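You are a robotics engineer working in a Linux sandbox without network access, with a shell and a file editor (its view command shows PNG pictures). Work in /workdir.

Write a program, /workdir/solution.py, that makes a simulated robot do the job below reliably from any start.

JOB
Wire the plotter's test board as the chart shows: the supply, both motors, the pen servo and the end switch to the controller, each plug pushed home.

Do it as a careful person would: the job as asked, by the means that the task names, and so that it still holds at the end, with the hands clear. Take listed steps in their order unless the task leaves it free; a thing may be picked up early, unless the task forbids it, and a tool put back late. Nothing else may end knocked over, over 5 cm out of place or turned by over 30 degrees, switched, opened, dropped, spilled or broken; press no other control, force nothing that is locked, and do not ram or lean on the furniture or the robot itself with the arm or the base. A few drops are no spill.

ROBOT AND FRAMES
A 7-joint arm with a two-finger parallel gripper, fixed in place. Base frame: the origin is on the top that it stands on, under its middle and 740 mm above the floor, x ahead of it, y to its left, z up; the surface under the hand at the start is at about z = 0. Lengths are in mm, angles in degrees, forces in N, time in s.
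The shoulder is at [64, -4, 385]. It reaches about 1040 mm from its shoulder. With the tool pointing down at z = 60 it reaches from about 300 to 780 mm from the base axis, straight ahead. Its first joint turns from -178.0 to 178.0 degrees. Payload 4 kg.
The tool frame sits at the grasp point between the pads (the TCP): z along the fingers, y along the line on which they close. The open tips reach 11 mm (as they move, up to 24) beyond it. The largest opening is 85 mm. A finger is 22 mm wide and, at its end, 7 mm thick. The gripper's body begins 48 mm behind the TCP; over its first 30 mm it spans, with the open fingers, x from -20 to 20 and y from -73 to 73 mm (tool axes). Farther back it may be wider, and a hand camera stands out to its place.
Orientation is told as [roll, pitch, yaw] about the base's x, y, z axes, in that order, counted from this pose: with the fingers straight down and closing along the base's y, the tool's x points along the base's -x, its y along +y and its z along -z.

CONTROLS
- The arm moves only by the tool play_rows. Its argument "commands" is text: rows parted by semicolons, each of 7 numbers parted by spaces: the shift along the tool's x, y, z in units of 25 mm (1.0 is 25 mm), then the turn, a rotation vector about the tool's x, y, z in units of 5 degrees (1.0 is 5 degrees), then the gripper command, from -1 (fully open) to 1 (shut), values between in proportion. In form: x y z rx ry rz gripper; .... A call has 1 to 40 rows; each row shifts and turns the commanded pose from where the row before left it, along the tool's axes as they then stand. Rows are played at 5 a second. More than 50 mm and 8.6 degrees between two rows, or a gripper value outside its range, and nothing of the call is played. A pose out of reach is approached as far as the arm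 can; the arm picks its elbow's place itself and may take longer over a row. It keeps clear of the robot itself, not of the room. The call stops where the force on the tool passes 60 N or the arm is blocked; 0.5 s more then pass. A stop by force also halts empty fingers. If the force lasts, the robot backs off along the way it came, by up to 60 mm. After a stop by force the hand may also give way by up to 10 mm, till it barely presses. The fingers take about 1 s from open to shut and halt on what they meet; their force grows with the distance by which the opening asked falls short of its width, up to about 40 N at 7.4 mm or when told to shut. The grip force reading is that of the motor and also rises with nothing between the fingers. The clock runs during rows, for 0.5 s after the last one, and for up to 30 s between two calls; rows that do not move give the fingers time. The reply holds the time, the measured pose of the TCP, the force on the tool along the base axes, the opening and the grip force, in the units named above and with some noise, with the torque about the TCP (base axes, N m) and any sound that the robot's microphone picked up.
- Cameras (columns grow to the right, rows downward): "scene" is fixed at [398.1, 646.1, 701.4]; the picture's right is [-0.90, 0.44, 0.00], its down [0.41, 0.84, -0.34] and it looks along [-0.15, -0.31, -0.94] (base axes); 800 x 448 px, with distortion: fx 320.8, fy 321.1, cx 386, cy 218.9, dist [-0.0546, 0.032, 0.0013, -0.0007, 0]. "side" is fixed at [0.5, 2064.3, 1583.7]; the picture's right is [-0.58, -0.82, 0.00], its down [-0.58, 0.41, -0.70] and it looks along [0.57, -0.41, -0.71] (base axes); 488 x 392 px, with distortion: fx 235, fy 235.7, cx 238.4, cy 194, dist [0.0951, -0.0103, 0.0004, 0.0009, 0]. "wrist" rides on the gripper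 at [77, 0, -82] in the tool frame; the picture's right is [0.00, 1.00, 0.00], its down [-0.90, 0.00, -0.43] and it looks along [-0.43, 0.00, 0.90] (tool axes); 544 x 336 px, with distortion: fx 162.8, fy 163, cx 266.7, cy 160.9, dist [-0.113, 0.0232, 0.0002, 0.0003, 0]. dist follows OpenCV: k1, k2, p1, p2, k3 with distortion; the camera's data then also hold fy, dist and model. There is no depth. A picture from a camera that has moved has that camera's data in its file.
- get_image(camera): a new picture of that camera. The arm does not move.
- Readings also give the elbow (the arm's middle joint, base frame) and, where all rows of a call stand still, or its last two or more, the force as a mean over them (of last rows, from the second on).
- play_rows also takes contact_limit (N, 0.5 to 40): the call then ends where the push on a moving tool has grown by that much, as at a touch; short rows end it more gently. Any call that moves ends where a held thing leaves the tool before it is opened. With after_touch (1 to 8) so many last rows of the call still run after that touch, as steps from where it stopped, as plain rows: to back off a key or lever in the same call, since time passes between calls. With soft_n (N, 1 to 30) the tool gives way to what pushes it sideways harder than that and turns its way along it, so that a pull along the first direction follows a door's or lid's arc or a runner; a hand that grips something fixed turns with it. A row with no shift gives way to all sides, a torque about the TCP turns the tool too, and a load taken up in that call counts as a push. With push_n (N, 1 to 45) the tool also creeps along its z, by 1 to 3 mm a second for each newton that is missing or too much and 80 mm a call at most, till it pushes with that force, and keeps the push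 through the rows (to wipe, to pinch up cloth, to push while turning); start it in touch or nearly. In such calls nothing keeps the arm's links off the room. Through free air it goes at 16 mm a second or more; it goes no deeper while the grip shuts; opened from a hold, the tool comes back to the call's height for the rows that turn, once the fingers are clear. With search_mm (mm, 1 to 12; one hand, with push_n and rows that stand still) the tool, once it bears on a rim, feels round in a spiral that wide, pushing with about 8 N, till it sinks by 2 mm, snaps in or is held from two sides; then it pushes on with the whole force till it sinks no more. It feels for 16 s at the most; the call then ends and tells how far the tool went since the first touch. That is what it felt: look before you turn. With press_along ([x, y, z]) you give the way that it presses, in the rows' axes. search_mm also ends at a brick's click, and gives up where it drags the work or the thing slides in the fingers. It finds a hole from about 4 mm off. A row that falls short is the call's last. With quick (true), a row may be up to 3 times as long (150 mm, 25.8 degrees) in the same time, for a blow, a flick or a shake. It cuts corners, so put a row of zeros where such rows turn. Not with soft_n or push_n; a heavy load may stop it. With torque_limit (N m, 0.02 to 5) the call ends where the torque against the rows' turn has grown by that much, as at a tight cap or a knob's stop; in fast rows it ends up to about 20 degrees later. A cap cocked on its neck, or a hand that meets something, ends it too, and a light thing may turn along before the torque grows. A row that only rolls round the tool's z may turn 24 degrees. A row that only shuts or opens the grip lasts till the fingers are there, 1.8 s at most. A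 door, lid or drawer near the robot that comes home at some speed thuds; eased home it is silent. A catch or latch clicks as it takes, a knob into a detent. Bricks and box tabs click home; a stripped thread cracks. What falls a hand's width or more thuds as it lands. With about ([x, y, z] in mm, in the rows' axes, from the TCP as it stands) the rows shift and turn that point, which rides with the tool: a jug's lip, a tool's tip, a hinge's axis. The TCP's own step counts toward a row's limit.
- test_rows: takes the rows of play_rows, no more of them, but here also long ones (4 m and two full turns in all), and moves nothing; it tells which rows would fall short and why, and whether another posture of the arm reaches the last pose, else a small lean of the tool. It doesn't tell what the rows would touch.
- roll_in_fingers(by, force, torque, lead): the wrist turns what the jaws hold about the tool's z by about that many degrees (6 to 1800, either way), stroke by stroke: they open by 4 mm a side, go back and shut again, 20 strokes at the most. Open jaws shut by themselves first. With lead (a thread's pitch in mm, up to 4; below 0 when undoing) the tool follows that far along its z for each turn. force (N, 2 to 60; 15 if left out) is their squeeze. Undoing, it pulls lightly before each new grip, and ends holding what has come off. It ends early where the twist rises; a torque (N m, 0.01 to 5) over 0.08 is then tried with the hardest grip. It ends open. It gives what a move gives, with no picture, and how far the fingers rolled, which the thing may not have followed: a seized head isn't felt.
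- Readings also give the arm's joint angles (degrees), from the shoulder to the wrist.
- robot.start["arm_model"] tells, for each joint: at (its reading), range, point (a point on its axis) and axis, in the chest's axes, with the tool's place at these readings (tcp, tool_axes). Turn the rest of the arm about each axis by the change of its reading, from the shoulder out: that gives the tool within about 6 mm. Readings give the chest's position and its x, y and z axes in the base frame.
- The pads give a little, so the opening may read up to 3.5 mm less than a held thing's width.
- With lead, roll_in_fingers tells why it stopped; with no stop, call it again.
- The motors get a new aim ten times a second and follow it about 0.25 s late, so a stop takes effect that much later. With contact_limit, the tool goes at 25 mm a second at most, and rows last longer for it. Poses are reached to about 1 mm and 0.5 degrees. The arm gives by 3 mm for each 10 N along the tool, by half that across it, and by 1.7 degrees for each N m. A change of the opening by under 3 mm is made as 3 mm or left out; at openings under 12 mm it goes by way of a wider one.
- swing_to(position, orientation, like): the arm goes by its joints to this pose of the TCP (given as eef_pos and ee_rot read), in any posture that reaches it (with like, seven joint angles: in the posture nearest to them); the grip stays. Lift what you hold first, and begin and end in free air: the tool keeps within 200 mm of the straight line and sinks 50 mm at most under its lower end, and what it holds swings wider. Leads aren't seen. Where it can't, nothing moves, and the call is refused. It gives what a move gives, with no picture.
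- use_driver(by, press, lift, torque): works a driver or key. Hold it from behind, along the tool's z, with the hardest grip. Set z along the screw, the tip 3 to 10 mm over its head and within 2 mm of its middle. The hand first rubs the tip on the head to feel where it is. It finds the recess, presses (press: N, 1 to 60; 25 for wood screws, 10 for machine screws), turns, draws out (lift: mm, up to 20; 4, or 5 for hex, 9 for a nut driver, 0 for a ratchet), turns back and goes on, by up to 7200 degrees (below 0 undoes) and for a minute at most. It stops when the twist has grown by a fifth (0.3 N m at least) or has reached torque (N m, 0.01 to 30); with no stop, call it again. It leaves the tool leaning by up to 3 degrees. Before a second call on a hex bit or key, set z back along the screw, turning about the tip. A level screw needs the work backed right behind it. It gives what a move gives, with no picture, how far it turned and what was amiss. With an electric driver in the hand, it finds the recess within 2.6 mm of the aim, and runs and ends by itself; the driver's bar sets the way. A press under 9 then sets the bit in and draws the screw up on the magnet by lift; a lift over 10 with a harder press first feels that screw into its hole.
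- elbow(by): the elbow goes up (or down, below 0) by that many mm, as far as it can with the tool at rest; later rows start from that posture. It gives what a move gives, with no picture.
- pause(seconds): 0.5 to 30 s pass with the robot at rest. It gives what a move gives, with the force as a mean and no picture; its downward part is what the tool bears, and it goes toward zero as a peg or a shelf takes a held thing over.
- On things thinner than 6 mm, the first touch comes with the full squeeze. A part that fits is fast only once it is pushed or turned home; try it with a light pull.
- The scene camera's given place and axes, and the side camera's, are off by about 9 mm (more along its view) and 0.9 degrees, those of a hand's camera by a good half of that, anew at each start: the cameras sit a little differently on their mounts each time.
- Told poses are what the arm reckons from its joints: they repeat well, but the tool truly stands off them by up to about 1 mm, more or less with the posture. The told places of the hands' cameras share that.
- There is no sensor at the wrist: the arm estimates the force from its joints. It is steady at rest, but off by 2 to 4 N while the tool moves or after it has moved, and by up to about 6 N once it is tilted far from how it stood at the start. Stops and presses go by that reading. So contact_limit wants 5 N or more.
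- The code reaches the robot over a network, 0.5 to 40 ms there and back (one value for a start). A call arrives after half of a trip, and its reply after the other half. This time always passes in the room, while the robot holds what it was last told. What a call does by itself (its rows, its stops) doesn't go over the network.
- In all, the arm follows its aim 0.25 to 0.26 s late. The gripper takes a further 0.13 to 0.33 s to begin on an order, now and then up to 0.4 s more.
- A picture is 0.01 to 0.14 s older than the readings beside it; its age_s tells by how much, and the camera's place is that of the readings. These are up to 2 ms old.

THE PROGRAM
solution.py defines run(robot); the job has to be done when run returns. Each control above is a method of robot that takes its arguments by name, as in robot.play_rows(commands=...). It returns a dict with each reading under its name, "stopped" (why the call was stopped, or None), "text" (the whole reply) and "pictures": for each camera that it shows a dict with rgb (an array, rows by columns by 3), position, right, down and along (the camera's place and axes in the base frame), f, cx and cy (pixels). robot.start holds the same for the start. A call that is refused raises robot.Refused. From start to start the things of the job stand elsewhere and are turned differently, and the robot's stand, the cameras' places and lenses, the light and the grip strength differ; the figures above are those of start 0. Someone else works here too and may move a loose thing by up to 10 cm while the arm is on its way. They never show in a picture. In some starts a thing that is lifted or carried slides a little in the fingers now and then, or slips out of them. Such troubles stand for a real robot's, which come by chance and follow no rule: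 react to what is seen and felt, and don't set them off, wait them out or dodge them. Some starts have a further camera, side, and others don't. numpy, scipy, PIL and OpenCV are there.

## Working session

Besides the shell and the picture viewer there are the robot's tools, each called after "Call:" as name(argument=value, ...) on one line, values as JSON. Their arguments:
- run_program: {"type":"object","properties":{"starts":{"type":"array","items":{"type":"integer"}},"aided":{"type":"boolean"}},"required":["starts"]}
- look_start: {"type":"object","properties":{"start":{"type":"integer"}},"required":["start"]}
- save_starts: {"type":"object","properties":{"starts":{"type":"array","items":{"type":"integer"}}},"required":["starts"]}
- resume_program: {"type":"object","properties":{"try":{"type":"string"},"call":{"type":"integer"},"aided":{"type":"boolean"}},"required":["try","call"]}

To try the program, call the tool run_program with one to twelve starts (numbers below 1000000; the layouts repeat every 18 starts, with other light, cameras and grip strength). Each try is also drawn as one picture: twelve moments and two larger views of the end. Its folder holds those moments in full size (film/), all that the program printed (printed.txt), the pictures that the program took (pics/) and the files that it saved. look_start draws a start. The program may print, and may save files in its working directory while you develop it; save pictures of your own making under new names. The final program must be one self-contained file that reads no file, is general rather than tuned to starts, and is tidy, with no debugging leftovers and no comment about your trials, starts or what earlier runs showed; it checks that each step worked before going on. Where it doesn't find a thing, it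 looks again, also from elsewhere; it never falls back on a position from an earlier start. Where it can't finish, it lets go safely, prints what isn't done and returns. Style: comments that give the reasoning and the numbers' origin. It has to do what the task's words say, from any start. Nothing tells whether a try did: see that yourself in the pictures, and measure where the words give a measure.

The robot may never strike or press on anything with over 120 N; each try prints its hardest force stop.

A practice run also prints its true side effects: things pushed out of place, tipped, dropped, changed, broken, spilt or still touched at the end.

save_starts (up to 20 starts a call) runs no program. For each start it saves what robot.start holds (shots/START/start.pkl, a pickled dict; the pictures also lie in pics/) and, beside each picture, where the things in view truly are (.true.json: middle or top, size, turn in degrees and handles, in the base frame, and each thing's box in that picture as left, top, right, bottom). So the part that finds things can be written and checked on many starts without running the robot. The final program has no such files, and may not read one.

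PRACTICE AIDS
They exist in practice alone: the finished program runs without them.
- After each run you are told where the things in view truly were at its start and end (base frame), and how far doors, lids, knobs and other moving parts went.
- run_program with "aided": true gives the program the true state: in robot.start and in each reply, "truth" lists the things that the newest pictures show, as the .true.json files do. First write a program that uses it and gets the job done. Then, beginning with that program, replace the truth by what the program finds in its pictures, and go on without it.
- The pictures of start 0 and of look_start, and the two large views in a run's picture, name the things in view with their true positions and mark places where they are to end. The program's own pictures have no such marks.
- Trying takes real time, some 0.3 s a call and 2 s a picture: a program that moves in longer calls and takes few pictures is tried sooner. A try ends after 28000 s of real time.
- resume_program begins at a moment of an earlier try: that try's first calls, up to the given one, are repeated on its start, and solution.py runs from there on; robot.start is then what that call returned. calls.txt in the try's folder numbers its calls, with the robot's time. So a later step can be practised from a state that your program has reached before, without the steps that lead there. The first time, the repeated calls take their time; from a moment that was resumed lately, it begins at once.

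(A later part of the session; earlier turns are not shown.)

```bash
cd /workdir && cat src/b_board.py src/c_plugs.py
```

```text
# ---------------------------------------------------------------- finding the board

def find_lid(picture):
    """The controller's red lid as (centre, bearing of its long side, misfit), or None."""
    step = 3.0
    xs, ys = np.arange(-300, 1000, step), np.arange(-1000, 1000, step)
    grid = plane_grid(LID_CENTRE[2] * UP, X, xs, Y, ys)
    r, g, b = cv2.GaussianBlur(picture.sample(grid).astype(np.float32), (0, 0), 0.7).transpose(2, 0, 1)
    # Red, unlike wood or orange, has about as little green as blue.
    red = ((r > 1.55 * g) & (r > 50) & (g - b < 0.3 * (r - g))).astype(np.uint8)
    red = cv2.morphologyEx(red, cv2.MORPH_CLOSE, np.ones((3, 3), np.uint8))
    best = None
    for contour in cv2.findContours(red, cv2.RETR_EXTERNAL, cv2.CHAIN_APPROX_NONE)[0]:
        if cv2.contourArea(contour) * step ** 2 < 0.35 * LID_SIZE[0] * LID_SIZE[1]:
            continue
        filled = cv2.drawContours(np.zeros_like(red), [contour], 0, 1, -1)
        cells = np.argwhere(cv2.morphologyEx(filled, cv2.MORPH_OPEN, np.ones((5, 5), np.uint8)))
        if len(cells) < 20:
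            continue
        centre, size, angle = cv2.minAreaRect((cells * step + [xs[0], ys[0]]).astype(np.float32))
        misfit = abs(max(size) / LID_SIZE[0] - 1) + abs(min(size) / LID_SIZE[1] - 1)
        if norm(centre - SHOULDER[:2]) < 900 and misfit < 0.7 and (best is None or misfit < best[2]):
            best = (np.append(centre, 0.0), angle + (90 if size[1] > size[0] else 0), misfit)
    return best


def board_from_lid(lid, toward):
    """The board frame whose y axis (to the supply) points most nearly along `toward`."""
    centre, angle, _ = lid
    yaw = angle - 90 if heading(angle) @ toward > 0 else angle + 90
    return Frame(centre - LID_CENTRE[0] * heading(yaw), wrap(yaw))


def socket_place(board, name):
    return board.to_base([0.0, SOCKETS[name].y, SOCKET_Z])


def peak(score):
    """Row and column of a score's maximum to a fraction of a cell; None if it lies on the rim."""
    i, j = np.unravel_index(score.argmax(), score.shape)
    if not (0 < i < score.shape[0] - 1 and 0 < j < score.shape[1] - 1):
        return None
    offsets = [(a - c) / (2 * min(a - 2 * score[i, j] + c, -1e-9))
               for a, c in ((score[i - 1, j], score[i + 1, j]), (score[i, j - 1], score[i, j + 1]))]
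    return i + offsets[0], j + offsets[1]


def match_on_face(picture, board, centre, pattern, step, radius):
    """Where a pattern (rows up, columns along y) lies on the sockets' face near `centre`, and how well."""
    pad = int(radius / step)
    zs, ys = ((np.arange(n + 2 * pad) - (n + 2 * pad - 1) / 2) * step for n in pattern.shape)
    grey = picture.rgb.astype(np.float32).mean(2)
    face = picture.sample(plane_grid(centre, UP, zs, board.axes[:, 1], ys), grey, cv2.INTER_CUBIC)
    score = cv2.matchTemplate(face, pattern.astype(np.float32), cv2.TM_CCOEFF_NORMED)
    at = peak(score)
    if at is None:
        return centre, 0.0
    return centre + ((at[0] - pad) * UP + (at[1] - pad) * board.axes[:, 1]) * step, float(score.max())


def opening_mask(name, z, y):
    _, width, height, is_round = SOCKETS[name]
    return np.hypot(y, z) < width / 2 if is_round else (abs(y) < width / 2) & (abs(z) < height / 2)


def find_opening(picture, board, name, radius, rim=4.0):
    """A socket's dark opening on its pale plate, as a point of the face; None if it isn't seen."""
    centre = socket_place(board, name)
    if not picture.sees(centre, 12):
        return None
    step = 0.25
    z, y = np.meshgrid(*(np.arange(-s / 2 - rim, s / 2 + rim + 0.01, step) for s in SOCKETS[name][2:0:-1]),
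                       indexing="ij")
    pattern = cv2.GaussianBlur(1 - opening_mask(name, z, y).astype(np.float32), (0, 0), 0.8 / step)
    point, score = match_on_face(picture, board, centre, pattern, step, radius)
    return point if score > 0.8 else None


def find_controller_face(picture, board):
    """The controller's row of five plates over five labels, as (shift of the face, score)."""
    z, y = np.meshgrid(np.arange(-28.0, 16.5), np.arange(-102.0, 102.5), indexing="ij")
    pattern = np.zeros(z.shape, np.float32)
    for name, (at, *_) in SOCKETS.items():
        if name.startswith("controller"):
            pattern[(abs(y - at) < 11.5) & (abs(z) < 11) & ~opening_mask(name, z, y - at)] = 1
            pattern[(abs(y - at) < 17) & (z > -27) & (z < -14)] = 0.7
    centre = board.to_base([0.0, 0.0, SOCKET_Z + z.mean()])
    point, score = match_on_face(picture, board, centre, cv2.GaussianBlur(pattern, (0, 0), 1.2), 1.0, 28)
    return point - centre, score


def fit_board(pictures, board, mount):
    """Board frame and hand-camera mount that best explain the openings in all pictures.

    Returns them with the number of openings that fit and their rms error in pixels."""
    x = np.r_[board.origin, board.yaw, mount]
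    for radius in (5.0, 2.5):
        seen = []
        for picture in pictures:
            picture.set_mount(x[4:])
            shift, score = find_controller_face(picture, board) if radius > 3 else (0.0, 0.0)
            near = Frame(board.origin + (shift if score > 0.5 else 0.0), board.yaw)
            found = {name: find_opening(picture, near, name, radius) for name in SOCKETS}
            names = [name for name in SOCKETS if found[name] is not None]
            if names:
                seen.append((picture, names, picture.project([found[name] for name in names])))
        if not seen:
            return board, mount, 0, np.inf

        def errors(x):
            frame, out = Frame(x[:3], x[3]), []
            for picture, names, uv in seen:
                picture.set_mount(x[4:])
                out.append((picture.project([socket_place(frame, name) for name in names]) - uv).ravel())
            # Weak priors, weighed against 0.25 px: the mount is off by some 5 mm and 10 mrad, the bench by 1 mm.
            return np.r_[np.concatenate(out), x[4:7] * 0.05, x[7:] * 0.025, x[2] * 0.25]

        x = least_squares(errors, x, loss="soft_l1", f_scale=0.4).x
        board = Frame(x[:3], x[3])
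    miss = np.hypot(*errors(x)[:-7].reshape(-1, 2).T)
    good = miss[miss < 1.0]
    return board, x[4:], len(good), float(np.sqrt(np.mean(good ** 2))) if len(good) else np.inf


def locate_board(arm):
    """Find the board and calibrate the hand camera on its sockets; None if it isn't found."""
    high = 370.0   # the chart is 265 mm tall, and a swing may sink by 50 mm
    lids = [find_lid(Picture(data)) for name, data in arm.robot.start["pictures"].items() if name != "side"]
    lids = sorted((lid for lid in lids if lid), key=lambda lid: lid[2])
    arm.rise_to(high, opening=85.0)
    for azimuth in (None, 0.0, -50.0, 50.0, -100.0, 100.0):
        if azimuth is not None:
            arm.swing(at_height(SHOULDER + 450 * heading(azimuth), high), azimuth - 120)
            lids = [lid for lid in [find_lid(arm.look())] if lid]
        if not lids:
            continue
        # The lid doesn't tell front from back; the side with the sockets shows on looking.
        outward = lids[0][0] - SHOULDER
        for toward in (outward, -outward):
            board = board_from_lid(lids[0], toward)
            yaw = board.yaw
            arm.swing(arm.into_reach(board.to_base([-130, 0, high]), [yaw, 0, 0]), yaw)
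            picture = arm.look_from(board.to_base([-130, 0, 290]), [yaw, 0, 0])
            lid = find_lid(picture)
            if lid is not None:
                board = board_from_lid(lid, board.axes[:, 1])
                yaw += wrap(board.yaw - yaw)
            if lid is not None and find_controller_face(picture, board)[1] > 0.45:
                # Turns about two axes make all six of the mount's errors show.
                pictures = [arm.look_from(board.to_base(p), [yaw + by, pitch, 0]) for p, by, pitch in (
                    ([-95, 0, 130], 0, -20), ([-60, -60, 95], 40, 0), ([-55, 0, 85], 0, 0),
                    ([-60, 60, 95], -40, 0), ([-75, 60, 85], 0, -25))]
                for some in (pictures[:1], pictures):
                    board, mount, count, rms = fit_board(some, board, np.zeros(6))
                if count >= 14 and rms < 0.5:
                    arm.mount = mount
                    return board
            arm.rise_to(high)
    return None


# ---------------------------------------------------------------- seeing leads and plugs

# Once the bench has been made grey: hue, its tolerance, and the saturation of a pixel
# that is half plug and half bench. Black is told by its darkness.
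HUES = {"red": (2, 13.5, 0.29), "orange": (29, 13.5, 0.33), "green": (140, 35, 0.22), "blue": (223, 35, 0.28)}
BODY = np.array([26.0, 16.0, 13.0])   # a plug's body: length, width, height
NOSE = {colour: 9.0 if colour == "black" else 8.0 for colour in WIRING}
TIP = 24.0       # how far the nearly shut finger tips reach beyond the TCP
EDGE = -280.0    # x of the bench's front edge


def box(x, y, z):
    return np.array(list(itertools.product(x, y, z)), float)


def rod(x0, r0, x1, r1):
    angles = np.radians(np.arange(0, 360, 45))
    return np.array([[x, r * np.cos(a), r * np.sin(a)] for x, r in ((x0, r0), (x1, r1)) for a in angles])


# Convex parts of a plug about the body's middle, nose toward +x: the body (less 0.3 mm
# for its rounded edges), the strain relief and the first stretch of cable.
PLUG_PARTS = (box(*((-s, s) for s in BODY / 2 - 0.3)), rod(-13, 3.6, -22, 2.5), rod(-22, 2.0, -30, 2.0))


def hand_parts(opening):
    """Convex parts of the gripper in the tool frame, a little oversize."""
    parts = [box((-40, 40), (-45, 45), (-110, -46))]
    tip = TIP - 13 * (opening / 85) ** 3
    if 9 < opening < 20:   # with a plug in it
        parts.append(box((-26, 26), (-9, 9), (tip - 14, tip + 2)))
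    for side in (-1, 1):
        inner = side * opening / 2
        parts.append(box((-11.5, 11.5), (inner, inner + side * 8), (tip - 38, tip + 0.5)))
        parts.append(np.r_[box((-14, 14), (inner + side * 6, inner + side * 13), (tip - 12,)),
                           box((-14, 14), (inner + side * 2, inner + side * 22), (tip - 38,))])
        parts.append(np.r_[box((-20, 20), (inner, inner + side * 27), (tip - 37,)),
                           box((-20, 20), (side * 5, side * 55 + inner / 2), (-60,))])
    return parts


def draw_hull(mask, picture, points):
    """Mark the outline of a convex solid; its points are joined by pieces, as the lens bends lines."""
    i, j = np.triu_indices(len(points), 1)
    share = np.linspace(0, 1, 7)[:, None, None]
    uv = picture.project(points[i] * share + points[j] * (1 - share)).reshape(-1, 2)
    uv = uv[uv[:, 0] > -5e3]
    if len(uv) > 2:
        cv2.fillConvexPoly(mask, cv2.convexHull(np.round(uv * 8).astype(np.int32)), 1, shift=3)


class Plug:
    """A plug's pose: its body's middle, the way its nose points, and how far that dips."""

    def __init__(self, colour, centre, yaw, pitch=0.0):
        self.colour, self.centre, self.yaw, self.pitch = colour, np.array(centre, float), wrap(yaw), pitch
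        self.axes = turn("ZY", [yaw, pitch])
        # In the picture where it was found: how well its colour filled it, and how clear its edge and its cable were.
        self.score = self.edge = self.tail = 0.0

    @property
    def merit(self):
        return 0.4 * self.score + 0.5 * self.edge + 0.25 * self.tail

    def point(self, p):
        return np.asarray(p, float) @ self.axes.T + self.centre


class View:
    """A hand-camera picture in the board frame, sorted into colours: per lead, each pixel's share from 0 to 1."""

    def __init__(self, picture, opening):
        self.picture = picture
        tcp, axes = picture.tool()
        hand, board = np.zeros((2, *picture.rgb.shape[:2]), np.uint8)
        for part in hand_parts(opening):
            draw_hull(hand, picture, part @ axes.T + tcp)
        for y in range(-340, 330, 67):
            draw_hull(board, picture, box((-6, 400), (y, y + 67), (0, 14)))
            draw_hull(board, picture, box((0, 400), (y, y + 67), (14, 90)))
        self.hand = cv2.dilate(hand, np.ones((3, 3), np.uint8))
        self.hidden = self.hand | cv2.dilate(board, np.ones((3, 3), np.uint8))

        bench = plane_grid(0, X, np.arange(-220.0, -10, 4), Y, np.arange(-400.0, 400, 4))
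        samples = picture.sample(bench)[self.shows(bench)]
        samples = samples if len(samples) > 50 else picture.rgb[self.hand == 0]
        grey = np.maximum(np.median(samples, axis=0), 1).astype(np.float32)
        balanced = cv2.GaussianBlur(picture.rgb.astype(np.float32), (0, 0), 0.5) / grey
        hue, saturation, value = cv2.cvtColor(balanced, cv2.COLOR_RGB2HSV).transpose(2, 0, 1)
        # The bench and its shadows stay under a saturation of 0.1; in the dark, saturation is only grain.
        lit = np.clip((saturation * value - 0.05) / 0.07, 0, 1)
        self.share = {colour: lit * np.clip((saturation - 0.09) / (half - 0.09) / 2, 0, 1) * (abs(wrap(hue - at)) < wide)
                      for colour, (at, wide, half) in HUES.items()}
        # Black plugs are 0.2 to 0.6 times as bright as the bench around them (they are glossy), shadows over 0.7.
        light = balanced.mean(2)
        around = cv2.morphologyEx(np.minimum(light, 1.15), cv2.MORPH_CLOSE, np.ones((41, 41), np.uint8))
        dark = 1 - light / np.maximum(around, 0.5)
        plain = np.clip(1 - 2 * lit * np.clip((saturation - 0.1) / 0.42, 0, 1), 0, 1)
        # For finding edges, darkness is kept as it is: a shadow fades out, a plug ends at once.
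        self.tone = {**self.share, "black": 1.6 * dark * plain}
        self.share["black"] = np.clip((dark - 0.24) / 0.22, 0, 1) * plain

    def shows(self, points):
        """Which of these points are in the picture, with neither hand nor board there."""
        return self.picture.sees(points, 4) & (self.picture.sample(points, self.hidden) == 0)

    def evidence(self, colour, masked=True):
        """+0.5 where the colour shows, -0.5 on bare bench, about 0 where something else may cover it."""
        others = np.clip(sum(self.share[c] for c in HUES if c != colour), 0, 1)
        if colour != "black":
            others = np.maximum(others, np.clip(2 * self.share["black"] - 1, 0, 1))
        if not masked:
            return (self.share[colour] - 0.5).astype(np.float32)
        return ((self.share[colour] - 0.5 + 0.4 * others) * (self.hidden == 0)).astype(np.float32)


def outline_distance(uv, u, v):
    """Signed distance (px, below 0 inside) of pixels to the convex outline of some picture points."""
    hull = cv2.convexHull(uv.astype(np.float32))[:, 0].astype(float)
    if len(hull) < 3:
        return np.full(np.broadcast(u, v).shape, 1e3)
    edge = np.roll(hull, -1, 0) - hull
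    n = np.c_[edge[:, 1], -edge[:, 0]] / np.hypot(*edge.T)[:, None]
    return (u[..., None] * n[:, 0] + v[..., None] * n[:, 1] - (hull * n).sum(1)).max(-1)


def silhouette(picture, plug):
    """A window round a plug and its pixels' distances to the outline; None unless all of it is in the picture."""
    uvs = [picture.project(plug.point(part)) for part in PLUG_PARTS]
    every, size = np.concatenate(uvs), np.array(picture.rgb.shape[1::-1])
    if every.min() < 0 or (every.max(0) > size - 1).any():
        return None
    low = np.maximum(np.floor(every.min(0)).astype(int) - 4, 0)
    high = np.minimum(np.ceil(every.max(0)).astype(int) + 5, size)
    u, v = np.arange(low[0], high[0], dtype=float)[None, :], np.arange(low[1], high[1], dtype=float)[:, None]
    return np.s_[low[1]:high[1], low[0]:high[0]], np.min([outline_distance(uv, u, v) for uv in uvs], axis=0)


def agreement(view, evidence, plug):
    """How well a plug's silhouette covers its colour and follows its edges; also sets the plug's score."""
    shown = silhouette(view.picture, plug)
    if shown is None:
        return -1e3
    window, distance = shown
    inside = np.clip(0.5 - distance / 2, 0, 1)
    plug.score = float(2 * (evidence[window] * inside).sum() / (inside.sum() + 1))
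    band = np.exp(-(distance / 2) ** 2) * distance
    inner, outer = np.maximum(-band, 0), np.maximum(band, 0)
    tone = view.tone[plug.colour][window]
    plug.edge = float((tone * inner).sum() / (inner.sum() + 1) - (tone * outer).sum() / (outer.sum() + 1))
    return plug.score + 1.5 * plug.edge


def climb(function, start, steps, rounds):
    """Pattern search for a maximum, halving the steps each round."""
    x, steps = np.array(start, float), np.array(steps, float)
    best = function(x)
    for _ in range(rounds):
        for _ in range(10):
            before = best
            for i, sign in itertools.product(range(len(x)), (1, -1)):
                trial = x.copy()
                trial[i] += sign * steps[i]
                value = function(trial)
                if value > best:
                    x, best = trial, value
            if best == before:
                break
        steps /= 2
    return x, best


def cable_behind(picture, evidence, plug):
    """How clearly (0 to 1) a thin line leaves a lying plug's tail, on the best of a fan of 32 mm arcs."""
    along, bend = np.meshgrid(np.arange(0.0, 33, 2), np.linspace(-0.025, 0.025, 15))
    middle, left, right = (picture.sample(plug.point(np.stack([-20 - along, bend * along ** 2 + aside, -0.1 * along], -1)),
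                                          evidence) for aside in (0, -5.5, 5.5))
    return float((middle - np.maximum(np.maximum(left, right), 0) * 0.7).mean(1).max()) + 0.5


def plug_pattern(yaw, step):
    """A lying plug from above as weights: its body, its tail, and the bare bench beside that."""
    cells = np.arange(-33.0, 33.1, step)
    x, y, _ = (plane_grid(0, X, cells, Y, cells) @ turn("z", yaw)).transpose(2, 0, 1)
    tail = (x < -14) & (x > -32)
    pattern = ((abs(x) < 13) & (abs(y) < 8)) + tail * (2.0 * (abs(y) < 2.3) - 0.8 * (abs(abs(y) - 8) < 3))
    return (pattern / abs(pattern).sum()).astype(np.float32)


def fit_lying(view, evidence, near):
    """The plug lying flat on the bench, close to a guess, that fits the picture best."""
    def plug_at(x):
        return Plug(near.colour, [x[0], x[1], BODY[2] / 2], x[2])

    plug = plug_at(climb(lambda x: agreement(view, evidence, plug_at(x)),
                         [*near.centre[:2], near.yaw], [1.4, 1.4, 6], 3)[0])
    agreement(view, evidence, plug)
    plug.tail = cable_behind(view.picture, evidence, plug)
    return plug


def overlap(plug, other):
    """The share of a plug's body that lies within another's."""
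    cells = plug.point(plane_grid(0, X, np.arange(-12.0, 13, 2), Y, np.arange(-7.0, 8, 2)))
    return float((abs((cells - other.centre) @ other.axes) < BODY / 2).all(-1).mean())


def find_plugs(view, colour, low, high):
    """The plugs of a colour that lie on the bench between two corners (x, y), best first."""
    picture, evidence, step = view.picture, view.evidence(colour), 1.5
    grid = plane_grid(BODY[2] / 2 * UP, X, np.arange(low[0] - 36, high[0] + 36, step),
                      Y, np.arange(low[1] - 36, high[1] + 36, step))
    flat = picture.sample(grid, evidence)
    allowed = view.shows(grid) & (grid[..., :2] > low).all(-1) & (grid[..., :2] < high).all(-1)
    # A body fills a 13 mm square and a cable doesn't; a wide patch of the colour is no plug.
    allowed &= (cv2.blur(flat, (9, 9)) > 0.08) & (cv2.blur(flat, (41, 41)) < 0.05)
    yaws, fits = np.arange(0.0, 360, 15), []
    patches = label(allowed)[0]
    for number, (rows, columns) in list(enumerate(find_objects(patches), 1))[:12]:
        window = np.s_[rows.start - 22:rows.stop + 22, columns.start - 22:columns.stop + 22]
        match = np.array([cv2.filter2D(flat[window], -1, plug_pattern(yaw, step)) for yaw in yaws])
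        match *= patches[window] == number
        peaks = np.argwhere((match > max(0.1, 0.6 * match.max())) & (match == maximum_filter(match, (3, 7, 7), mode="wrap")))
        for k, i, j in sorted(peaks, key=lambda at: -match[tuple(at)])[:8]:
            fits.append(fit_lying(view, evidence, Plug(colour, grid[window][i, j], yaws[k])))
    # The body looks alike from both ends, and two that touch form one patch; the cables tell.
    plugs = []
    for plug in sorted(fits, key=lambda plug: -plug.merit):
        if plug.score > 0.3 and plug.merit > 0.5 and all(overlap(plug, other) < 0.25 for other in plugs):
            plugs.append(plug)
    return plugs


def fit_raised(view, expected):
    """A plug in the fingers or in a socket, allowing for a shift along and across it."""
    evidence = view.evidence(expected.colour, masked=False)

    def plug_at(x):
        return Plug(expected.colour, expected.point([x[0], x[1], 0]), expected.yaw, expected.pitch)

    def fit(x):   # the light penalty holds the fit still where a dark plug has a dark background
        return agreement(view, evidence, plug_at(x)) - 0.0004 * (x[0] ** 2 + x[1] ** 2)

    plug = plug_at(climb(fit, [0, 0], [1.6, 0.8], 4)[0])
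    agreement(view, evidence, plug)
    return plug
```

```bash
cd /workdir && cat src/d_hands.py
```

```text
# ---------------------------------------------------------------- handling one plug

CARRY_Z = 105.0   # TCP height at which a held plug clears the wired ones (49 mm) and their cables

# How the tool stands to a lying plug: its yaw less the plug's, its pitch and its roll.
Grip = namedtuple("Grip", "twist pitch roll")
# A plug in the hand: the grip, and the plug's middle from the TCP in the tool frame.
Hold = namedtuple("Hold", "colour grip offset")

# Boxes (low corner, high corner) round the board's base, its parts and the motors' tops.
BOARD_BOXES = [((-5, -335, -50), (92, 320, 14)), ((0, -315, 0), (92, 310, 62)), ((14, -185, 0), (92, 195, 88))]
CAMERA_BOX = box((40, 100), (-45, 45), (-115, -65))   # the hand camera's housing, oversize


def grip_pose(plug, grip, opening=26.0):
    """TCP and attitude for a grip on a lying plug, with the fingers' lowest corner 1 mm over the bench."""
    attitude = np.array([plug.yaw + grip.twist, grip.pitch, grip.roll], float)
    along = tool_axes(attitude)[:, 2]
    pitch, roll = np.radians([grip.pitch, grip.roll])
    # 2 mm behind the middle, the fingers end 4 mm short of the sockets' face once the plug is home.
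    # Fingers that lean toward the face need more room, as it rises 19 mm over their tips.
    back = 2.0 + (19.0 * np.tan(pitch) if pitch > 0 and abs(grip.twist) < 90 else 0.0)
    through = at_height(plug.centre - min(back, 7.0) * heading(plug.yaw), 9.0)
    tips_z = 1.0 + 11.0 * abs(np.sin(pitch)) + (opening / 2 + 7.0) * abs(np.sin(roll))
    return through + along * ((tips_z - 9.0) / along[2] - TIP), attitude


def is_free(arm, p, attitude, opening, wired):
    """Whether the arm can take a pose without the hand meeting the board or a wired plug."""
    if arm.margin(p, attitude) < 0 or abs(arm.last_joint(p, attitude)) > 166:
        return False
    if p[0] < -130:
        return True
    points = np.concatenate([*hand_parts(opening), CAMERA_BOX]) @ tool_axes(attitude).T + p
    boxes = BOARD_BOXES + [((-42, SOCKETS[name].y - 14, 0), (0, SOCKETS[name].y + 14, 50)) for name in wired]
    return not any(((points > low) & (points < high)).all(1).any() for low, high in boxes)


def tilts_at(arm, name):
    """The (pitch, roll) pairs at which the hand reaches a socket, most upright first.

    The plug is gripped at that pitch, so it stays level; a roll turns it, which only a round one may."""
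    rolls = range(-24, 25, 3) if SOCKETS[name].is_round else [0]
    tilts = []
    for pitch, roll in itertools.product(range(-28, 17, 4), rolls):
        attitude = [0, pitch, roll]
        home = np.array([-15.0, SOCKETS[name].y, SOCKET_Z]) - 19 * tool_axes(attitude)[:, 2]
        # From the start of the approach to the end of the push, which aims 12 mm too deep.
        if min(arm.margin(home + shift * X, attitude) for shift in (-22, 12)) >= 0:
            tilts.append((pitch, roll))
    return sorted(tilts, key=lambda tilt: abs(tilt[0]) + 1.5 * abs(tilt[1]))


# Grips for only moving a plug, plainest first. Pitched below -28 the camera would meet the
# bench; rolled by over 20, the upper finger would miss the plug.
MOVING_GRIPS = sorted(
    (Grip(*grip) for grip in itertools.product((0, -20, 20, -180, -200, -160), range(-28, 43, 7), range(-20, 21, 5))),
    key=lambda g: abs(g.pitch) + 2.5 * abs(g.roll) + 0.6 * abs((g.twist + 90) % 180 - 90) + 8 * (g.twist < -90))


def choose_grip(arm, plug, name, wired, shift=0.0):
    """The plainest grip that reaches a plug, coming from `shift` mm along it, and whether it can go
    straight on into the socket `name`. (None, False) if there is none."""
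    pitches = dict.fromkeys(pitch for pitch, _ in tilts_at(arm, name)) if name else ()
    # Jaws that close 20 degrees askew turn the plug square to them.
    wiring = [Grip(twist, pitch, 0) for twist in (0, -20, 20) for pitch in pitches]
    for i, grip in enumerate(wiring + MOVING_GRIPS):
        p, attitude = grip_pose(plug, grip)
        if all(is_free(arm, p + by * heading(plug.yaw), attitude, 30.0, wired) for by in {0.0, shift}):
            return grip, i < len(wiring)
    return None, False


def hover_over(arm, plug, grip):
    """Look at a plug from over its grip; returns the view and the plug as seen there, if it is there."""
    p, attitude = grip_pose(plug, grip)
    axes = tool_axes(attitude)
    over = p - 62 * axes[:, 2] - 20 * axes[:, 0]
    over[2] = max(over[2], 92.0)
    arm.rise_to(over[2])
    view = View(arm.look_from(over, attitude, 56.0), 56.0)
    plugs = find_plugs(view, plug.colour, plug.centre[:2] - 35, plug.centre[:2] + 35)
    return view, min(plugs, key=lambda seen: norm(seen.centre - plug.centre) - 50 * seen.merit, default=None)


def ways_in(view, plug):
    """Ways for the fingers to come at a plug, as (opening, shift along it), the clearest first.

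    Where a cable lies across or beside the plug, they land before or behind it and sweep it off."""
    window, distance = silhouette(view.picture, plug)
    things = (sum(view.share.values()) > 0.55).astype(np.float32)   # shadows stay under that
    things[window] *= distance > 2
    things[view.hidden > 0] = 0.05

    def covered(opening, shift):
        across = np.arange(8.0, opening / 2 + 9)
        cells = plane_grid((shift - 2) * X - 3 * UP, X, np.arange(-13.0, 14), Y, np.r_[-across, across])
        return float(view.picture.sample(plug.point(cells), things).sum())   # mm2

    # A head start for the plain ways. From behind, the tail's taper guides the fingers; from the front
    # they tend to push the plug away along with what lies beside it.
    ways = {(28.0, 0.0): 0, (23.0, 0.0): 5, (23.0, -16.0): 20, (23.0, -30.0): 26, (23.0, -45.0): 34,
            (23.0, 16.0): 45, (23.0, 30.0): 70}
    return sorted((way for way in ways if plug.point([way[1], 0, 0])[0] < -25 or way[1] == 0),
                  key=lambda way: ways[way] + covered(*way))


def touch_down(arm, p, attitude):
    """Come down to a pose along the fingers, gently over the last 14 mm; how far short of it a touch ended that."""
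    along = tool_axes(attitude)[:, 2]
    arm.move(p - 14 * along, attitude, step=20)
    arm.resync()
    arm.move(p + 2.5 * along, attitude, step=3, rest=0, contact_limit=6)
    arm.move(arm.aim - 2.5 * along)
    arm.resync()
    return float(arm.p[2] - p[2])


def pick(arm, plug, grip, way):
    """Grip a lying plug and lift it; returns the hold, or None if the fingers found nothing."""
    opening, shift = way
    # Rolled jaws come in narrow, which lets the upper finger reach lower.
    opening = (23.0 if abs(grip.roll) > 10 else opening) + 0.4 * abs((grip.twist + 90) % 180 - 90)
    p, attitude = grip_pose(plug, grip, opening)
    along = tool_axes(attitude)[:, 2]
    landing = p + shift * heading(plug.yaw)
    arm.move(landing - 45 * along, attitude, opening, rest=1)
    short = touch_down(arm, landing, attitude)
    # On a 4 mm cable the fingers still reach the plug's upper half; on anything taller they don't.
    if short < 7.5:
        arm.move(p + (short if short > 2.5 and not shift else 0.0) * UP, attitude, step=6, rest=1)
        arm.move(opening=0.0, rest=5)
    hold = None
    if arm.holding:
        # The jaws centre the plug, and the bench has set its height.
        offset = (at_height(plug.centre, BODY[2] / 2) - arm.p) @ tool_axes(arm.attitude)
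        hold = Hold(plug.colour, grip._replace(twist=-180 * (grip.twist < -90)), offset * [1, 0, 1])
    else:
        arm.move(opening=opening, rest=3)
    arm.move(arm.aim - 25 * along, step=12, rest=0)
    arm.rise_to(CARRY_Z)
    return hold if arm.holding else None


def let_go(arm, opening=27.0):
    """Open just clear of a plug and leave along the fingers."""
    arm.move(opening=opening, rest=4)
    arm.move(arm.aim - 35 * tool_axes(arm.aim_attitude)[:, 2], step=12, rest=0)


def holding_pose(hold, centre, yaw):
    attitude = np.array([yaw + hold.grip.twist, hold.grip.pitch, hold.grip.roll], float)
    return centre - tool_axes(attitude) @ hold.offset, attitude


def carry_over(arm, hold, spot):
    p, attitude = holding_pose(hold, spot.centre, spot.yaw)
    arm.rise_to(CARRY_Z)
    arm.move(arm.into_reach(at_height(p, CARRY_Z), attitude, 0), attitude, step=25, rest=3)


def put_down(arm, hold, spot):
    """Lay a held plug on the bench; False if it was lost on the way."""
    carry_over(arm, hold, spot)
    kept = arm.holding
    if kept:
        touch_down(arm, *holding_pose(hold, at_height(spot.centre, BODY[2] / 2), spot.yaw))
    let_go(arm, 27.0 + 0.2 * abs(hold.grip.roll))
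    return kept


def push(arm, p, attitude):
    """From a pose with the nose at the face, push in steps until the plug snaps in or bears 17 N.

    Plugs snap at 12 to 15 N and slide in a weak grip from 28 N on; the arm gives 1 mm for 1.3 N.
    Returns how far past that pose the arm was sent."""
    arm.pause(0.5)
    rest_force = arm.force
    for depth in np.arange(10.0, 29.0, 3.0):
        arm.move(p + depth * X, attitude, step=2.0)
        if "snap" in arm.heard or (rest_force - arm.force)[0] > 17 or not arm.holding:
            break
    return depth


def rock(arm, p, attitude, depth, name):
    """Rock a plug about the socket's mouth while pushing it, nose up first.

    A stiff cable can hold a lying plug's tail up by 15 degrees, and over 3 degrees askew it jams half way in."""
    mouth = np.array([0.0, SOCKETS[name].y, SOCKET_Z])
    for angle in (-3, -6, -9, -12, -15, 0, 3, 6, 9, 0):
        there, turned = mouth + turn("y", angle) @ (p - mouth) + depth * X, attitude + [0, angle, 0]
        if arm.margin(there, turned) > -6:
            arm.move(there, turned, step=2.0)
        if "snap" in arm.heard or not arm.holding:
            break


def push_home(arm, at_face, attitude, name):
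    """Push a held plug into the socket before it; True if it snapped in, and then the arm is unloaded.

    The socket takes a nose within about 1 mm. Its height isn't seen from behind, so several are tried."""
    arm.heard.discard("snap")
    deepest = -np.inf
    for lift in (0.0, -1.6, 1.6, -3.2, 3.2):
        p = at_face + lift * UP
        arm.settle_at(p - 4 * X, attitude)
        depth = push(arm, p, attitude)
        if "snap" not in arm.heard and arm.p[0] > deepest + 0.8:
            deepest = arm.p[0]
            rock(arm, p, attitude, depth, name)
        if "snap" in arm.heard:
            arm.move(arm.aim - (arm.aim - arm.p)[0] * X, step=4.0)
            return True
        arm.move(p - 4 * X, attitude, step=4.0, rest=0)
        if not arm.holding:
            break
    return False


def insert(arm, hold, name):
    """Carry a held plug to its socket and push it home; True if it snapped in. If not, it is drawn back."""
    roll = next(roll for pitch, roll in tilts_at(arm, name) if pitch == hold.grip.pitch)
    attitude = np.array([0.0, hold.grip.pitch, roll])
    ahead = BODY[0] / 2 + NOSE[hold.colour]
    before = np.array([-14 - ahead, SOCKETS[name].y, SOCKET_Z]) - tool_axes(attitude) @ hold.offset
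    arm.move(arm.into_reach(at_height(before - 8 * X, CARRY_Z), attitude, 0), attitude, step=25, rest=0)
    if not arm.holding:
        return False
    arm.move(before, attitude, step=15, rest=3)
    arm.resync()

    # Plug and opening are in one picture, so the camera's own errors drop out of their offset.
    view = View(arm.look(), arm.width)
    tcp, axes = view.picture.tool()
    expected = Plug(hold.colour, tcp + axes @ hold.offset, arm.attitude[0], arm.attitude[1] - hold.grip.pitch)
    plug = fit_raised(view, expected)
    shift = plug.centre - expected.centre
    opening = find_opening(view.picture, Frame(), name, 4.0, rim=2.5)
    # A plug that has slid back by over 4 mm would put the fingers on the face before it is home.
    if plug.score < 0.4 or not -4.5 < shift[0] < 7 or abs(arm.width - BODY[1]) > 1.2:
        return False
    aside = (SOCKETS[name].y if opening is None else opening[1]) - plug.centre[1]
    if push_home(arm, np.array([before[0] + 14 - shift[0], arm.p[1] + aside, before[2]]), attitude, name):
        return True
    arm.move(before, attitude, step=4.0)
    return False


def push_again(arm, plug, name):
    """Take a plug that sticks out of its socket and push it home."""
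    pitch, roll = tilts_at(arm, name)[0]
    attitude = np.array([0.0, pitch, roll])
    along = tool_axes(attitude)[:, 2]
    p = plug.centre - 3 * X - 18 * along
    arm.rise_to(CARRY_Z)
    arm.move(arm.into_reach(at_height(p - 45 * along, CARRY_Z), attitude, 0), attitude, 27.0)
    arm.resync()
    if arm.move(p, attitude, step=4, contact_limit=8):
        arm.move(opening=0.0, rest=5)
        arm.heard.discard("snap")
        push(arm, p - (plug.centre[0] + 21) * X, attitude)
        arm.move(arm.aim - (arm.aim - arm.p)[0] * X, step=4.0)
    let_go(arm)
```

```bash
cd /workdir && cat src/e_plan.py
```

```text
# ---------------------------------------------------------------- choosing what to do

CABLE = 340.0   # a lead's length between its strain reliefs
SPAN = 305.0    # how far apart a lead's plugs get before one drags the other


def loop_distance(colour, x, y):
    """How far places lie outside the arch that a lead makes once it is wired (below 0 inside)."""
    low, high = (SOCKETS[name].y for name in WIRING[colour])
    radius = (high - low) / 2
    centre_x = -35.0 - (CABLE - np.pi * radius) / 2   # two straight legs from the plugs' tails, then a half circle
    return np.hypot(np.minimum(x - centre_x, 0), y - low - radius) - radius


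class Scene:
    """The loose plugs, and a map of where each lead covers the bench, from views of its two halves."""

    STEP = 2.0
    XS, YS = np.arange(EDGE + 10, -8, STEP), np.arange(-480, 480, STEP)
    GRID = plane_grid(3 * UP, X, XS, Y, YS)

    def __init__(self, arm, wanted, high=200.0):
        """`wanted` tells how many loose plugs there are of each colour."""
        arm.rise_to(CARRY_Z)
        self.plugs = {colour: [] for colour in WIRING}
        self.maps = {colour: np.zeros(self.GRID.shape[:2], np.float32) for colour in WIRING}
        sides = (1, -1) if arm.aim[1] > 0 else (-1, 1)
        views = [View(arm.look_from([-110, 170 * side, high], [0, 0, 0], 85.0), 85.0) for side in sides]
        middle = np.mean([view.picture.place[1] for view in views])
        for side, view in zip(sides, views):
            self.take_in(view, wanted, *sorted((middle, 480.0 * side)))

    def take_in(self, view, wanted, low, high):
        """Add what a view shows between two values of y."""
        shown = view.shows(self.GRID) & (self.YS > low) & (self.YS < high)
        for colour in WIRING:
            seen = view.picture.sample(self.GRID, view.share[colour].astype(np.float32))
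            self.maps[colour][shown] = (seen * (seen > 0.3))[shown]
            if wanted[colour]:
                found = self.plugs[colour] + find_plugs(view, colour, (EDGE, low - 40), (-5, high + 40))
                best = []
                for plug in sorted(found, key=lambda plug: -plug.merit):
                    if len(best) < wanted[colour] and all(norm(plug.centre - other.centre) > 12 for other in best):
                        best.append(plug)
                self.plugs[colour] = sorted(best, key=lambda plug: plug.centre[1])

    def lacks(self, wanted):
        """The colours with a plug that wasn't seen, or not clearly."""
        return [colour for colour in WIRING if sum(plug.merit > 0.7 for plug in self.plugs[colour]) < wanted[colour]]

    def search(self, arm, wanted):
        """Look again for what is lacking, from lower down, along the back of the bench and along the board."""
        ys = np.linspace(-300, 300, 4) * np.sign(arm.aim[1] + 0.1)
        for x, y in [(-150, y) for y in ys[::-1]] + [(-50, y) for y in ys]:
            lacking = self.lacks(wanted)
            if lacking:
                view = View(arm.look_from([x, y, 150], [0, 0, 0], 85.0), 85.0)
                y = view.picture.place[1]
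                self.take_in(view, {colour: wanted[colour] * (colour in lacking) for colour in WIRING}, y - 160, y + 160)

    def renew(self, view, wanted):
        """Replace what was known of the bench near the hand by what it sees now."""
        y = view.picture.place[1]
        for plugs in self.plugs.values():
            plugs[:] = [plug for plug in plugs
                        if abs(plug.centre[1] - y) > 160 or not view.shows(plug.centre[None, None]).all()]
        self.take_in(view, wanted, y - 160, y + 160)

    def clutter(self, colour, size):
        """A function of (x, y): how many mm2 other leads cover in a square of that size there."""
        others = sum(cover for other, cover in self.maps.items() if other != colour)
        total = cv2.boxFilter(others, -1, (int(size / self.STEP),) * 2, normalize=False) * self.STEP ** 2

        def at(x, y):
            return total[np.clip(np.searchsorted(self.XS, x), 0, len(self.XS) - 1),
                         np.clip(np.searchsorted(self.YS, y), 0, len(self.YS) - 1)]
        return at


class Job:
    """Looks, chooses one move of one plug, makes it, and looks again."""

    def __init__(self, arm):
        self.arm = arm
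        self.wired = set()
        self.misses = {colour: 0 for colour in WIRING}    # failed moves since the last good one
        self.shifts = {colour: 0 for colour in WIRING}    # how often a lead was moved out of another's way

    def open_sockets(self, colour):
        return [name for name in WIRING[colour] if name not in self.wired]

    def order(self, scene):
        """The order of the remaining leads that lays the fewest arches over waiting plugs."""
        arm = self.arm

        def trouble(first, plug):
            ys = [other.centre[1] for other in scene.plugs[first]] + [SOCKETS[name].y for name in WIRING[first]]
            if loop_distance(first, *plug.centre[:2]) < 26:   # it has to be moved, worse where the reach is short
                return 1 + np.clip((40 - arm.margin([-200, plug.centre[1], 25], [0, 0, 0])) / 40, 0, 2)
            # Else the cable may still be drawn over it.
            return (min(ys) < plug.centre[1] < max(ys)) * (0.3 if plug.centre[0] > -170 else 0.1)

        leads = [colour for colour in WIRING if self.open_sockets(colour)]
        table = {(first, plug): trouble(first, plug) for first in leads for later in leads for plug in scene.plugs[later]}
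        # A half-wired lead goes first; one with a plug that isn't seen, or that keeps failing, goes last.
        haste = {colour: 20 * (len(self.open_sockets(colour)) == 1) - 25 * (self.misses[colour] // 4)
                 - 30 * (len(scene.plugs[colour]) < len(self.open_sockets(colour))) for colour in leads}

        def cost(order):
            return sum(i * haste[later] + sum(max(table[first, plug] for first in order[:i]) for plug in scene.plugs[later])
                       for i, later in enumerate(order) if i)
        return min(itertools.permutations(leads), key=cost)

    def loose(self):
        return {colour: len(self.open_sockets(colour)) for colour in WIRING}

    def mate_of(self, scene, colour):
        """Where the other plug of the lead in the hand is, loose or wired; None if that isn't known."""
        places = [other.centre for other in scene.plugs[colour]]
        places += [np.array([-13, SOCKETS[name].y, SOCKET_Z]) for name in WIRING[colour] if name in self.wired]
        return places[0] if places else None

    def spot_for(self, scene, hold, side, wish, name, avoid):
        """The free place near `wish` to lay the held plug: outside the arches of the leads `avoid`,
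        on that side of its mate, and such that it can go on from there to the socket `name`."""
        arm, mate = self.arm, self.mate_of(scene, hold.colour)
        x, y = np.meshgrid(np.arange(-210.0, -69, 7), np.arange(-350.0, 351, 7))
        cost = np.hypot(x - wish[0], y - wish[1]) + 2.0 * scene.clutter(hold.colour, 56)(x - 4, y)
        for other in scene.plugs.values():   # its cable will lie behind it, and should cover no plug there
            for centre in (p.centre for p in other if p.colour != hold.colour):
                cost += 60 * ((centre[0] < x) & (abs(centre[1] - y) < 28))
        for colour in avoid:
            cost += 25 * np.maximum(34 - loop_distance(colour, x, y), 0)
        for socket in (SOCKETS[name] for name in self.wired):   # cables leave wired plugs up in the air
            cost += 300 * ((x > -130) & (abs(y - socket.y) < 40))
        if mate is not None:
            apart = np.hypot(x - mate[0], y - mate[1])
            cost += 10 * np.maximum(48 - apart, 0) + 10 * np.maximum(apart - SPAN + 35, 0)
            cost += 2 * np.maximum(35 - (y - mate[1]) * side, 0)
        for i in np.argsort(cost, axis=None)[:600]:
            for yaw in (0, 30, -30, 60, -60):
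                spot = Plug(hold.colour, [x.flat[i], y.flat[i], BODY[2] / 2], yaw)
                if (is_free(arm, *grip_pose(spot, hold.grip), 30.0, self.wired)
                        and arm.margin(at_height(spot.centre, 25), [0, 0, 0]) > (15 if name else -25)):
                    return spot
        return None

    def choose(self, scene):
        """The next move as (plug, socket or None, wished place, leads whose arches to keep out of)."""
        order = self.order(scene)
        colour = order[0]
        plugs, names = scene.plugs[colour], self.open_sockets(colour)
        if len(names) == 2:
            # A lead that keeps springing back is let off with less and less room.
            room = {later: 26 - 7 * max(self.shifts[later] - 1, 0) for later in order}
            in_the_way = [(plug, order[:i]) for i, later in enumerate(order) for plug in scene.plugs[later]
                          if i and self.misses[later] < 4 and loop_distance(colour, *plug.centre[:2]) < room[later]]
            if in_the_way:
                plug, earlier = min(in_the_way, key=lambda pair: pair[0].centre[0])
                self.shifts[plug.colour] += 1
                return plug, None, plug.centre, earlier
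        if not plugs:
            return None
        if len(names) == 1:
            return plugs[0], names[0], None, ()
        if len(plugs) == 1:   # moving it along the bench draws its hidden mate into view
            y = plugs[0].centre[1]
            return plugs[0], None, (-120.0, y + 130 * np.sign(SOCKETS[names[0]].y - y + 0.1)), ()

        # The plugs keep their order along the board, else the lead gets a kink. The one ahead goes first.
        way = 1 if sum(SOCKETS[name].y for name in names) > sum(plug.centre[1] for plug in plugs) else -1
        (behind, near), (ahead, far) = list(zip(plugs, names))[::way]
        goal = np.array([-25.0, SOCKETS[far].y, 0.0])
        pull = behind.centre - goal
        dragged = [goal + pull * length / norm(pull) for length in np.arange(SPAN - 15, norm(pull) - 25, 10)]
        clutter = scene.clutter(colour, 56)
        if len(dragged) < 12 and all(clutter(*place[:2]) < 20 for place in dragged):
            return ahead, far, None, ()
        if way * (ahead.centre[1] - SOCKETS[near].y) > -15:
            return behind, near, None, ()
        if norm(ahead.centre - behind.centre) < 170:
            return ahead, None, (-150.0, SOCKETS[near].y + 30 * way), ()
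        return behind, None, ahead.centre - 60 * way * Y, ()

    def take(self, plug, name):
        """Pick a plug up, with a grip for the socket `name` if there is one. Returns (hold, fit to wire)."""
        arm = self.arm
        for _ in range(3):
            grip, _ = choose_grip(arm, plug, name, self.wired)
            view, seen = hover_over(arm, plug, grip) if grip else (None, None)
            if seen is None:
                return None, False
            plug, before = seen, plug
            if norm(plug.centre - before.centre) < 8 and abs(wrap(plug.yaw - before.yaw)) < 15:
                break
        ways = ways_in(view, plug)
        first = self.misses[plug.colour] % 3   # after a miss, another way gets its turn
        for way in ways[first:] + ways[:first]:
            grip, direct = choose_grip(arm, plug, name, self.wired, way[1])
            if grip:
                return pick(arm, plug, grip, way), direct
        return None, False

    def lay_down(self, scene, plug, hold, wish, name, avoid):
        """Put the held plug, taken from where `plug` lay, on a free place near `wish`."""
        arm = self.arm
        scene.plugs[plug.colour].remove(plug)
        mate = self.mate_of(scene, plug.colour)
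        side = 0.0 if mate is None else np.sign(plug.centre[1] - mate[1])
        spot = self.spot_for(scene, hold, side, wish, name, avoid) or plug
        # On the way, the lead may have dragged its mate or swept other plugs there.
        carry_over(arm, hold, spot)
        scene.renew(View(arm.look(), arm.width), {**self.loose(), plug.colour: self.loose()[plug.colour] - 1})
        return put_down(arm, hold, self.spot_for(scene, hold, side, wish, name, avoid) or spot)

    def act(self, scene, plug, name, wish, avoid):
        """Make one move; True if it went as meant."""
        arm = self.arm
        hold, direct = self.take(plug, name)
        if hold is None:
            return False
        if direct and insert(arm, hold, name):
            self.wired.add(name)
            let_go(arm)
            return True
        if not arm.holding:
            return False
        return self.lay_down(scene, plug, hold, (-110.0, SOCKETS[name].y) if name else wish, name, avoid) and not direct

    def seated_plugs(self):
        """The plugs that are seen at the sockets thought to be wired, each from the nearest of four views."""
        arm, seen = self.arm, {}
        arm.rise_to(CARRY_Z)
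        for y in np.linspace(-240, 210, 4)[::1 if arm.aim[1] < 0 else -1]:
            names = [name for name in self.wired if -76 < SOCKETS[name].y - y <= 75]
            view = View(arm.look_from([-20, y, 150], [0, 0, 0], 85.0), 85.0) if names else None
            for name in names:
                colour = next(colour for colour in WIRING if name in WIRING[colour])
                seen[name] = fit_raised(view, Plug(colour, [-BODY[0] / 2, SOCKETS[name].y, SOCKET_Z], 0))
        return seen

    def audit(self):
        """Check by eye that the wired plugs are still home; push those that stick out, and forget those that are gone."""
        self.arm.heard.discard("pop")
        for name, plug in self.seated_plugs().items():
            if plug.score < 0.35:   # seated plugs score over 0.7, empty sockets under 0.1
                self.wired.remove(name)
            elif plug.centre[0] < -BODY[0] / 2 - 3:
                push_again(self.arm, plug, name)

    def free_hand(self):
        """After a blocked move: rise, and lower a plug that is still held to the bench."""
        arm = self.arm
        arm.rise_to(CARRY_Z + 30)
        if arm.holding:
            attitude = [arm.aim_attitude[0], 0, 0]
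            arm.move(arm.into_reach(np.array([-150, arm.aim[1], 70]), attitude), attitude)
            arm.move(at_height(arm.aim, 24), step=4, contact_limit=6)
        let_go(arm)

    def work(self):
        for _ in range(60):   # an undisturbed job takes 15 to 25 moves
            if "pop" in self.arm.heard or len(self.wired) == len(SOCKETS):
                self.audit()
            if len(self.wired) == len(SOCKETS):
                return
            scene = Scene(self.arm, self.loose())
            scene.search(self.arm, self.loose())
            move = self.choose(scene)
            if move is None or self.misses[move[0].colour] >= 12:
                return
            try:
                went_well = self.act(scene, *move)
            except Blocked:
                went_well = False
                self.free_hand()
            self.misses[move[0].colour] = 0 if went_well else self.misses[move[0].colour] + 1


def run(robot):
    arm, job = Arm(robot), None
    try:
        board = locate_board(arm)
        if board is None:
            print("Not done: the test board wasn't found, so nothing is wired.")
            return
        arm.enter(board)
        job = Job(arm)
        job.work()
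        arm.rise_to(CARRY_Z)
        arm.look_from([-150, 0, 220], [0, 0, 0], 85.0)
    except (Blocked, robot.Refused) as trouble:
        print(f"The arm couldn't go on: {trouble}")
        arm.resync()
        arm.move(opening=27.0 if arm.holding else arm.width, rest=4)
    left = [name for name in SOCKETS if job is None or name not in job.wired]
    print("Not done: no plug is home in " + ", ".join(left) + "." if left else "All ten plugs are home.")
```

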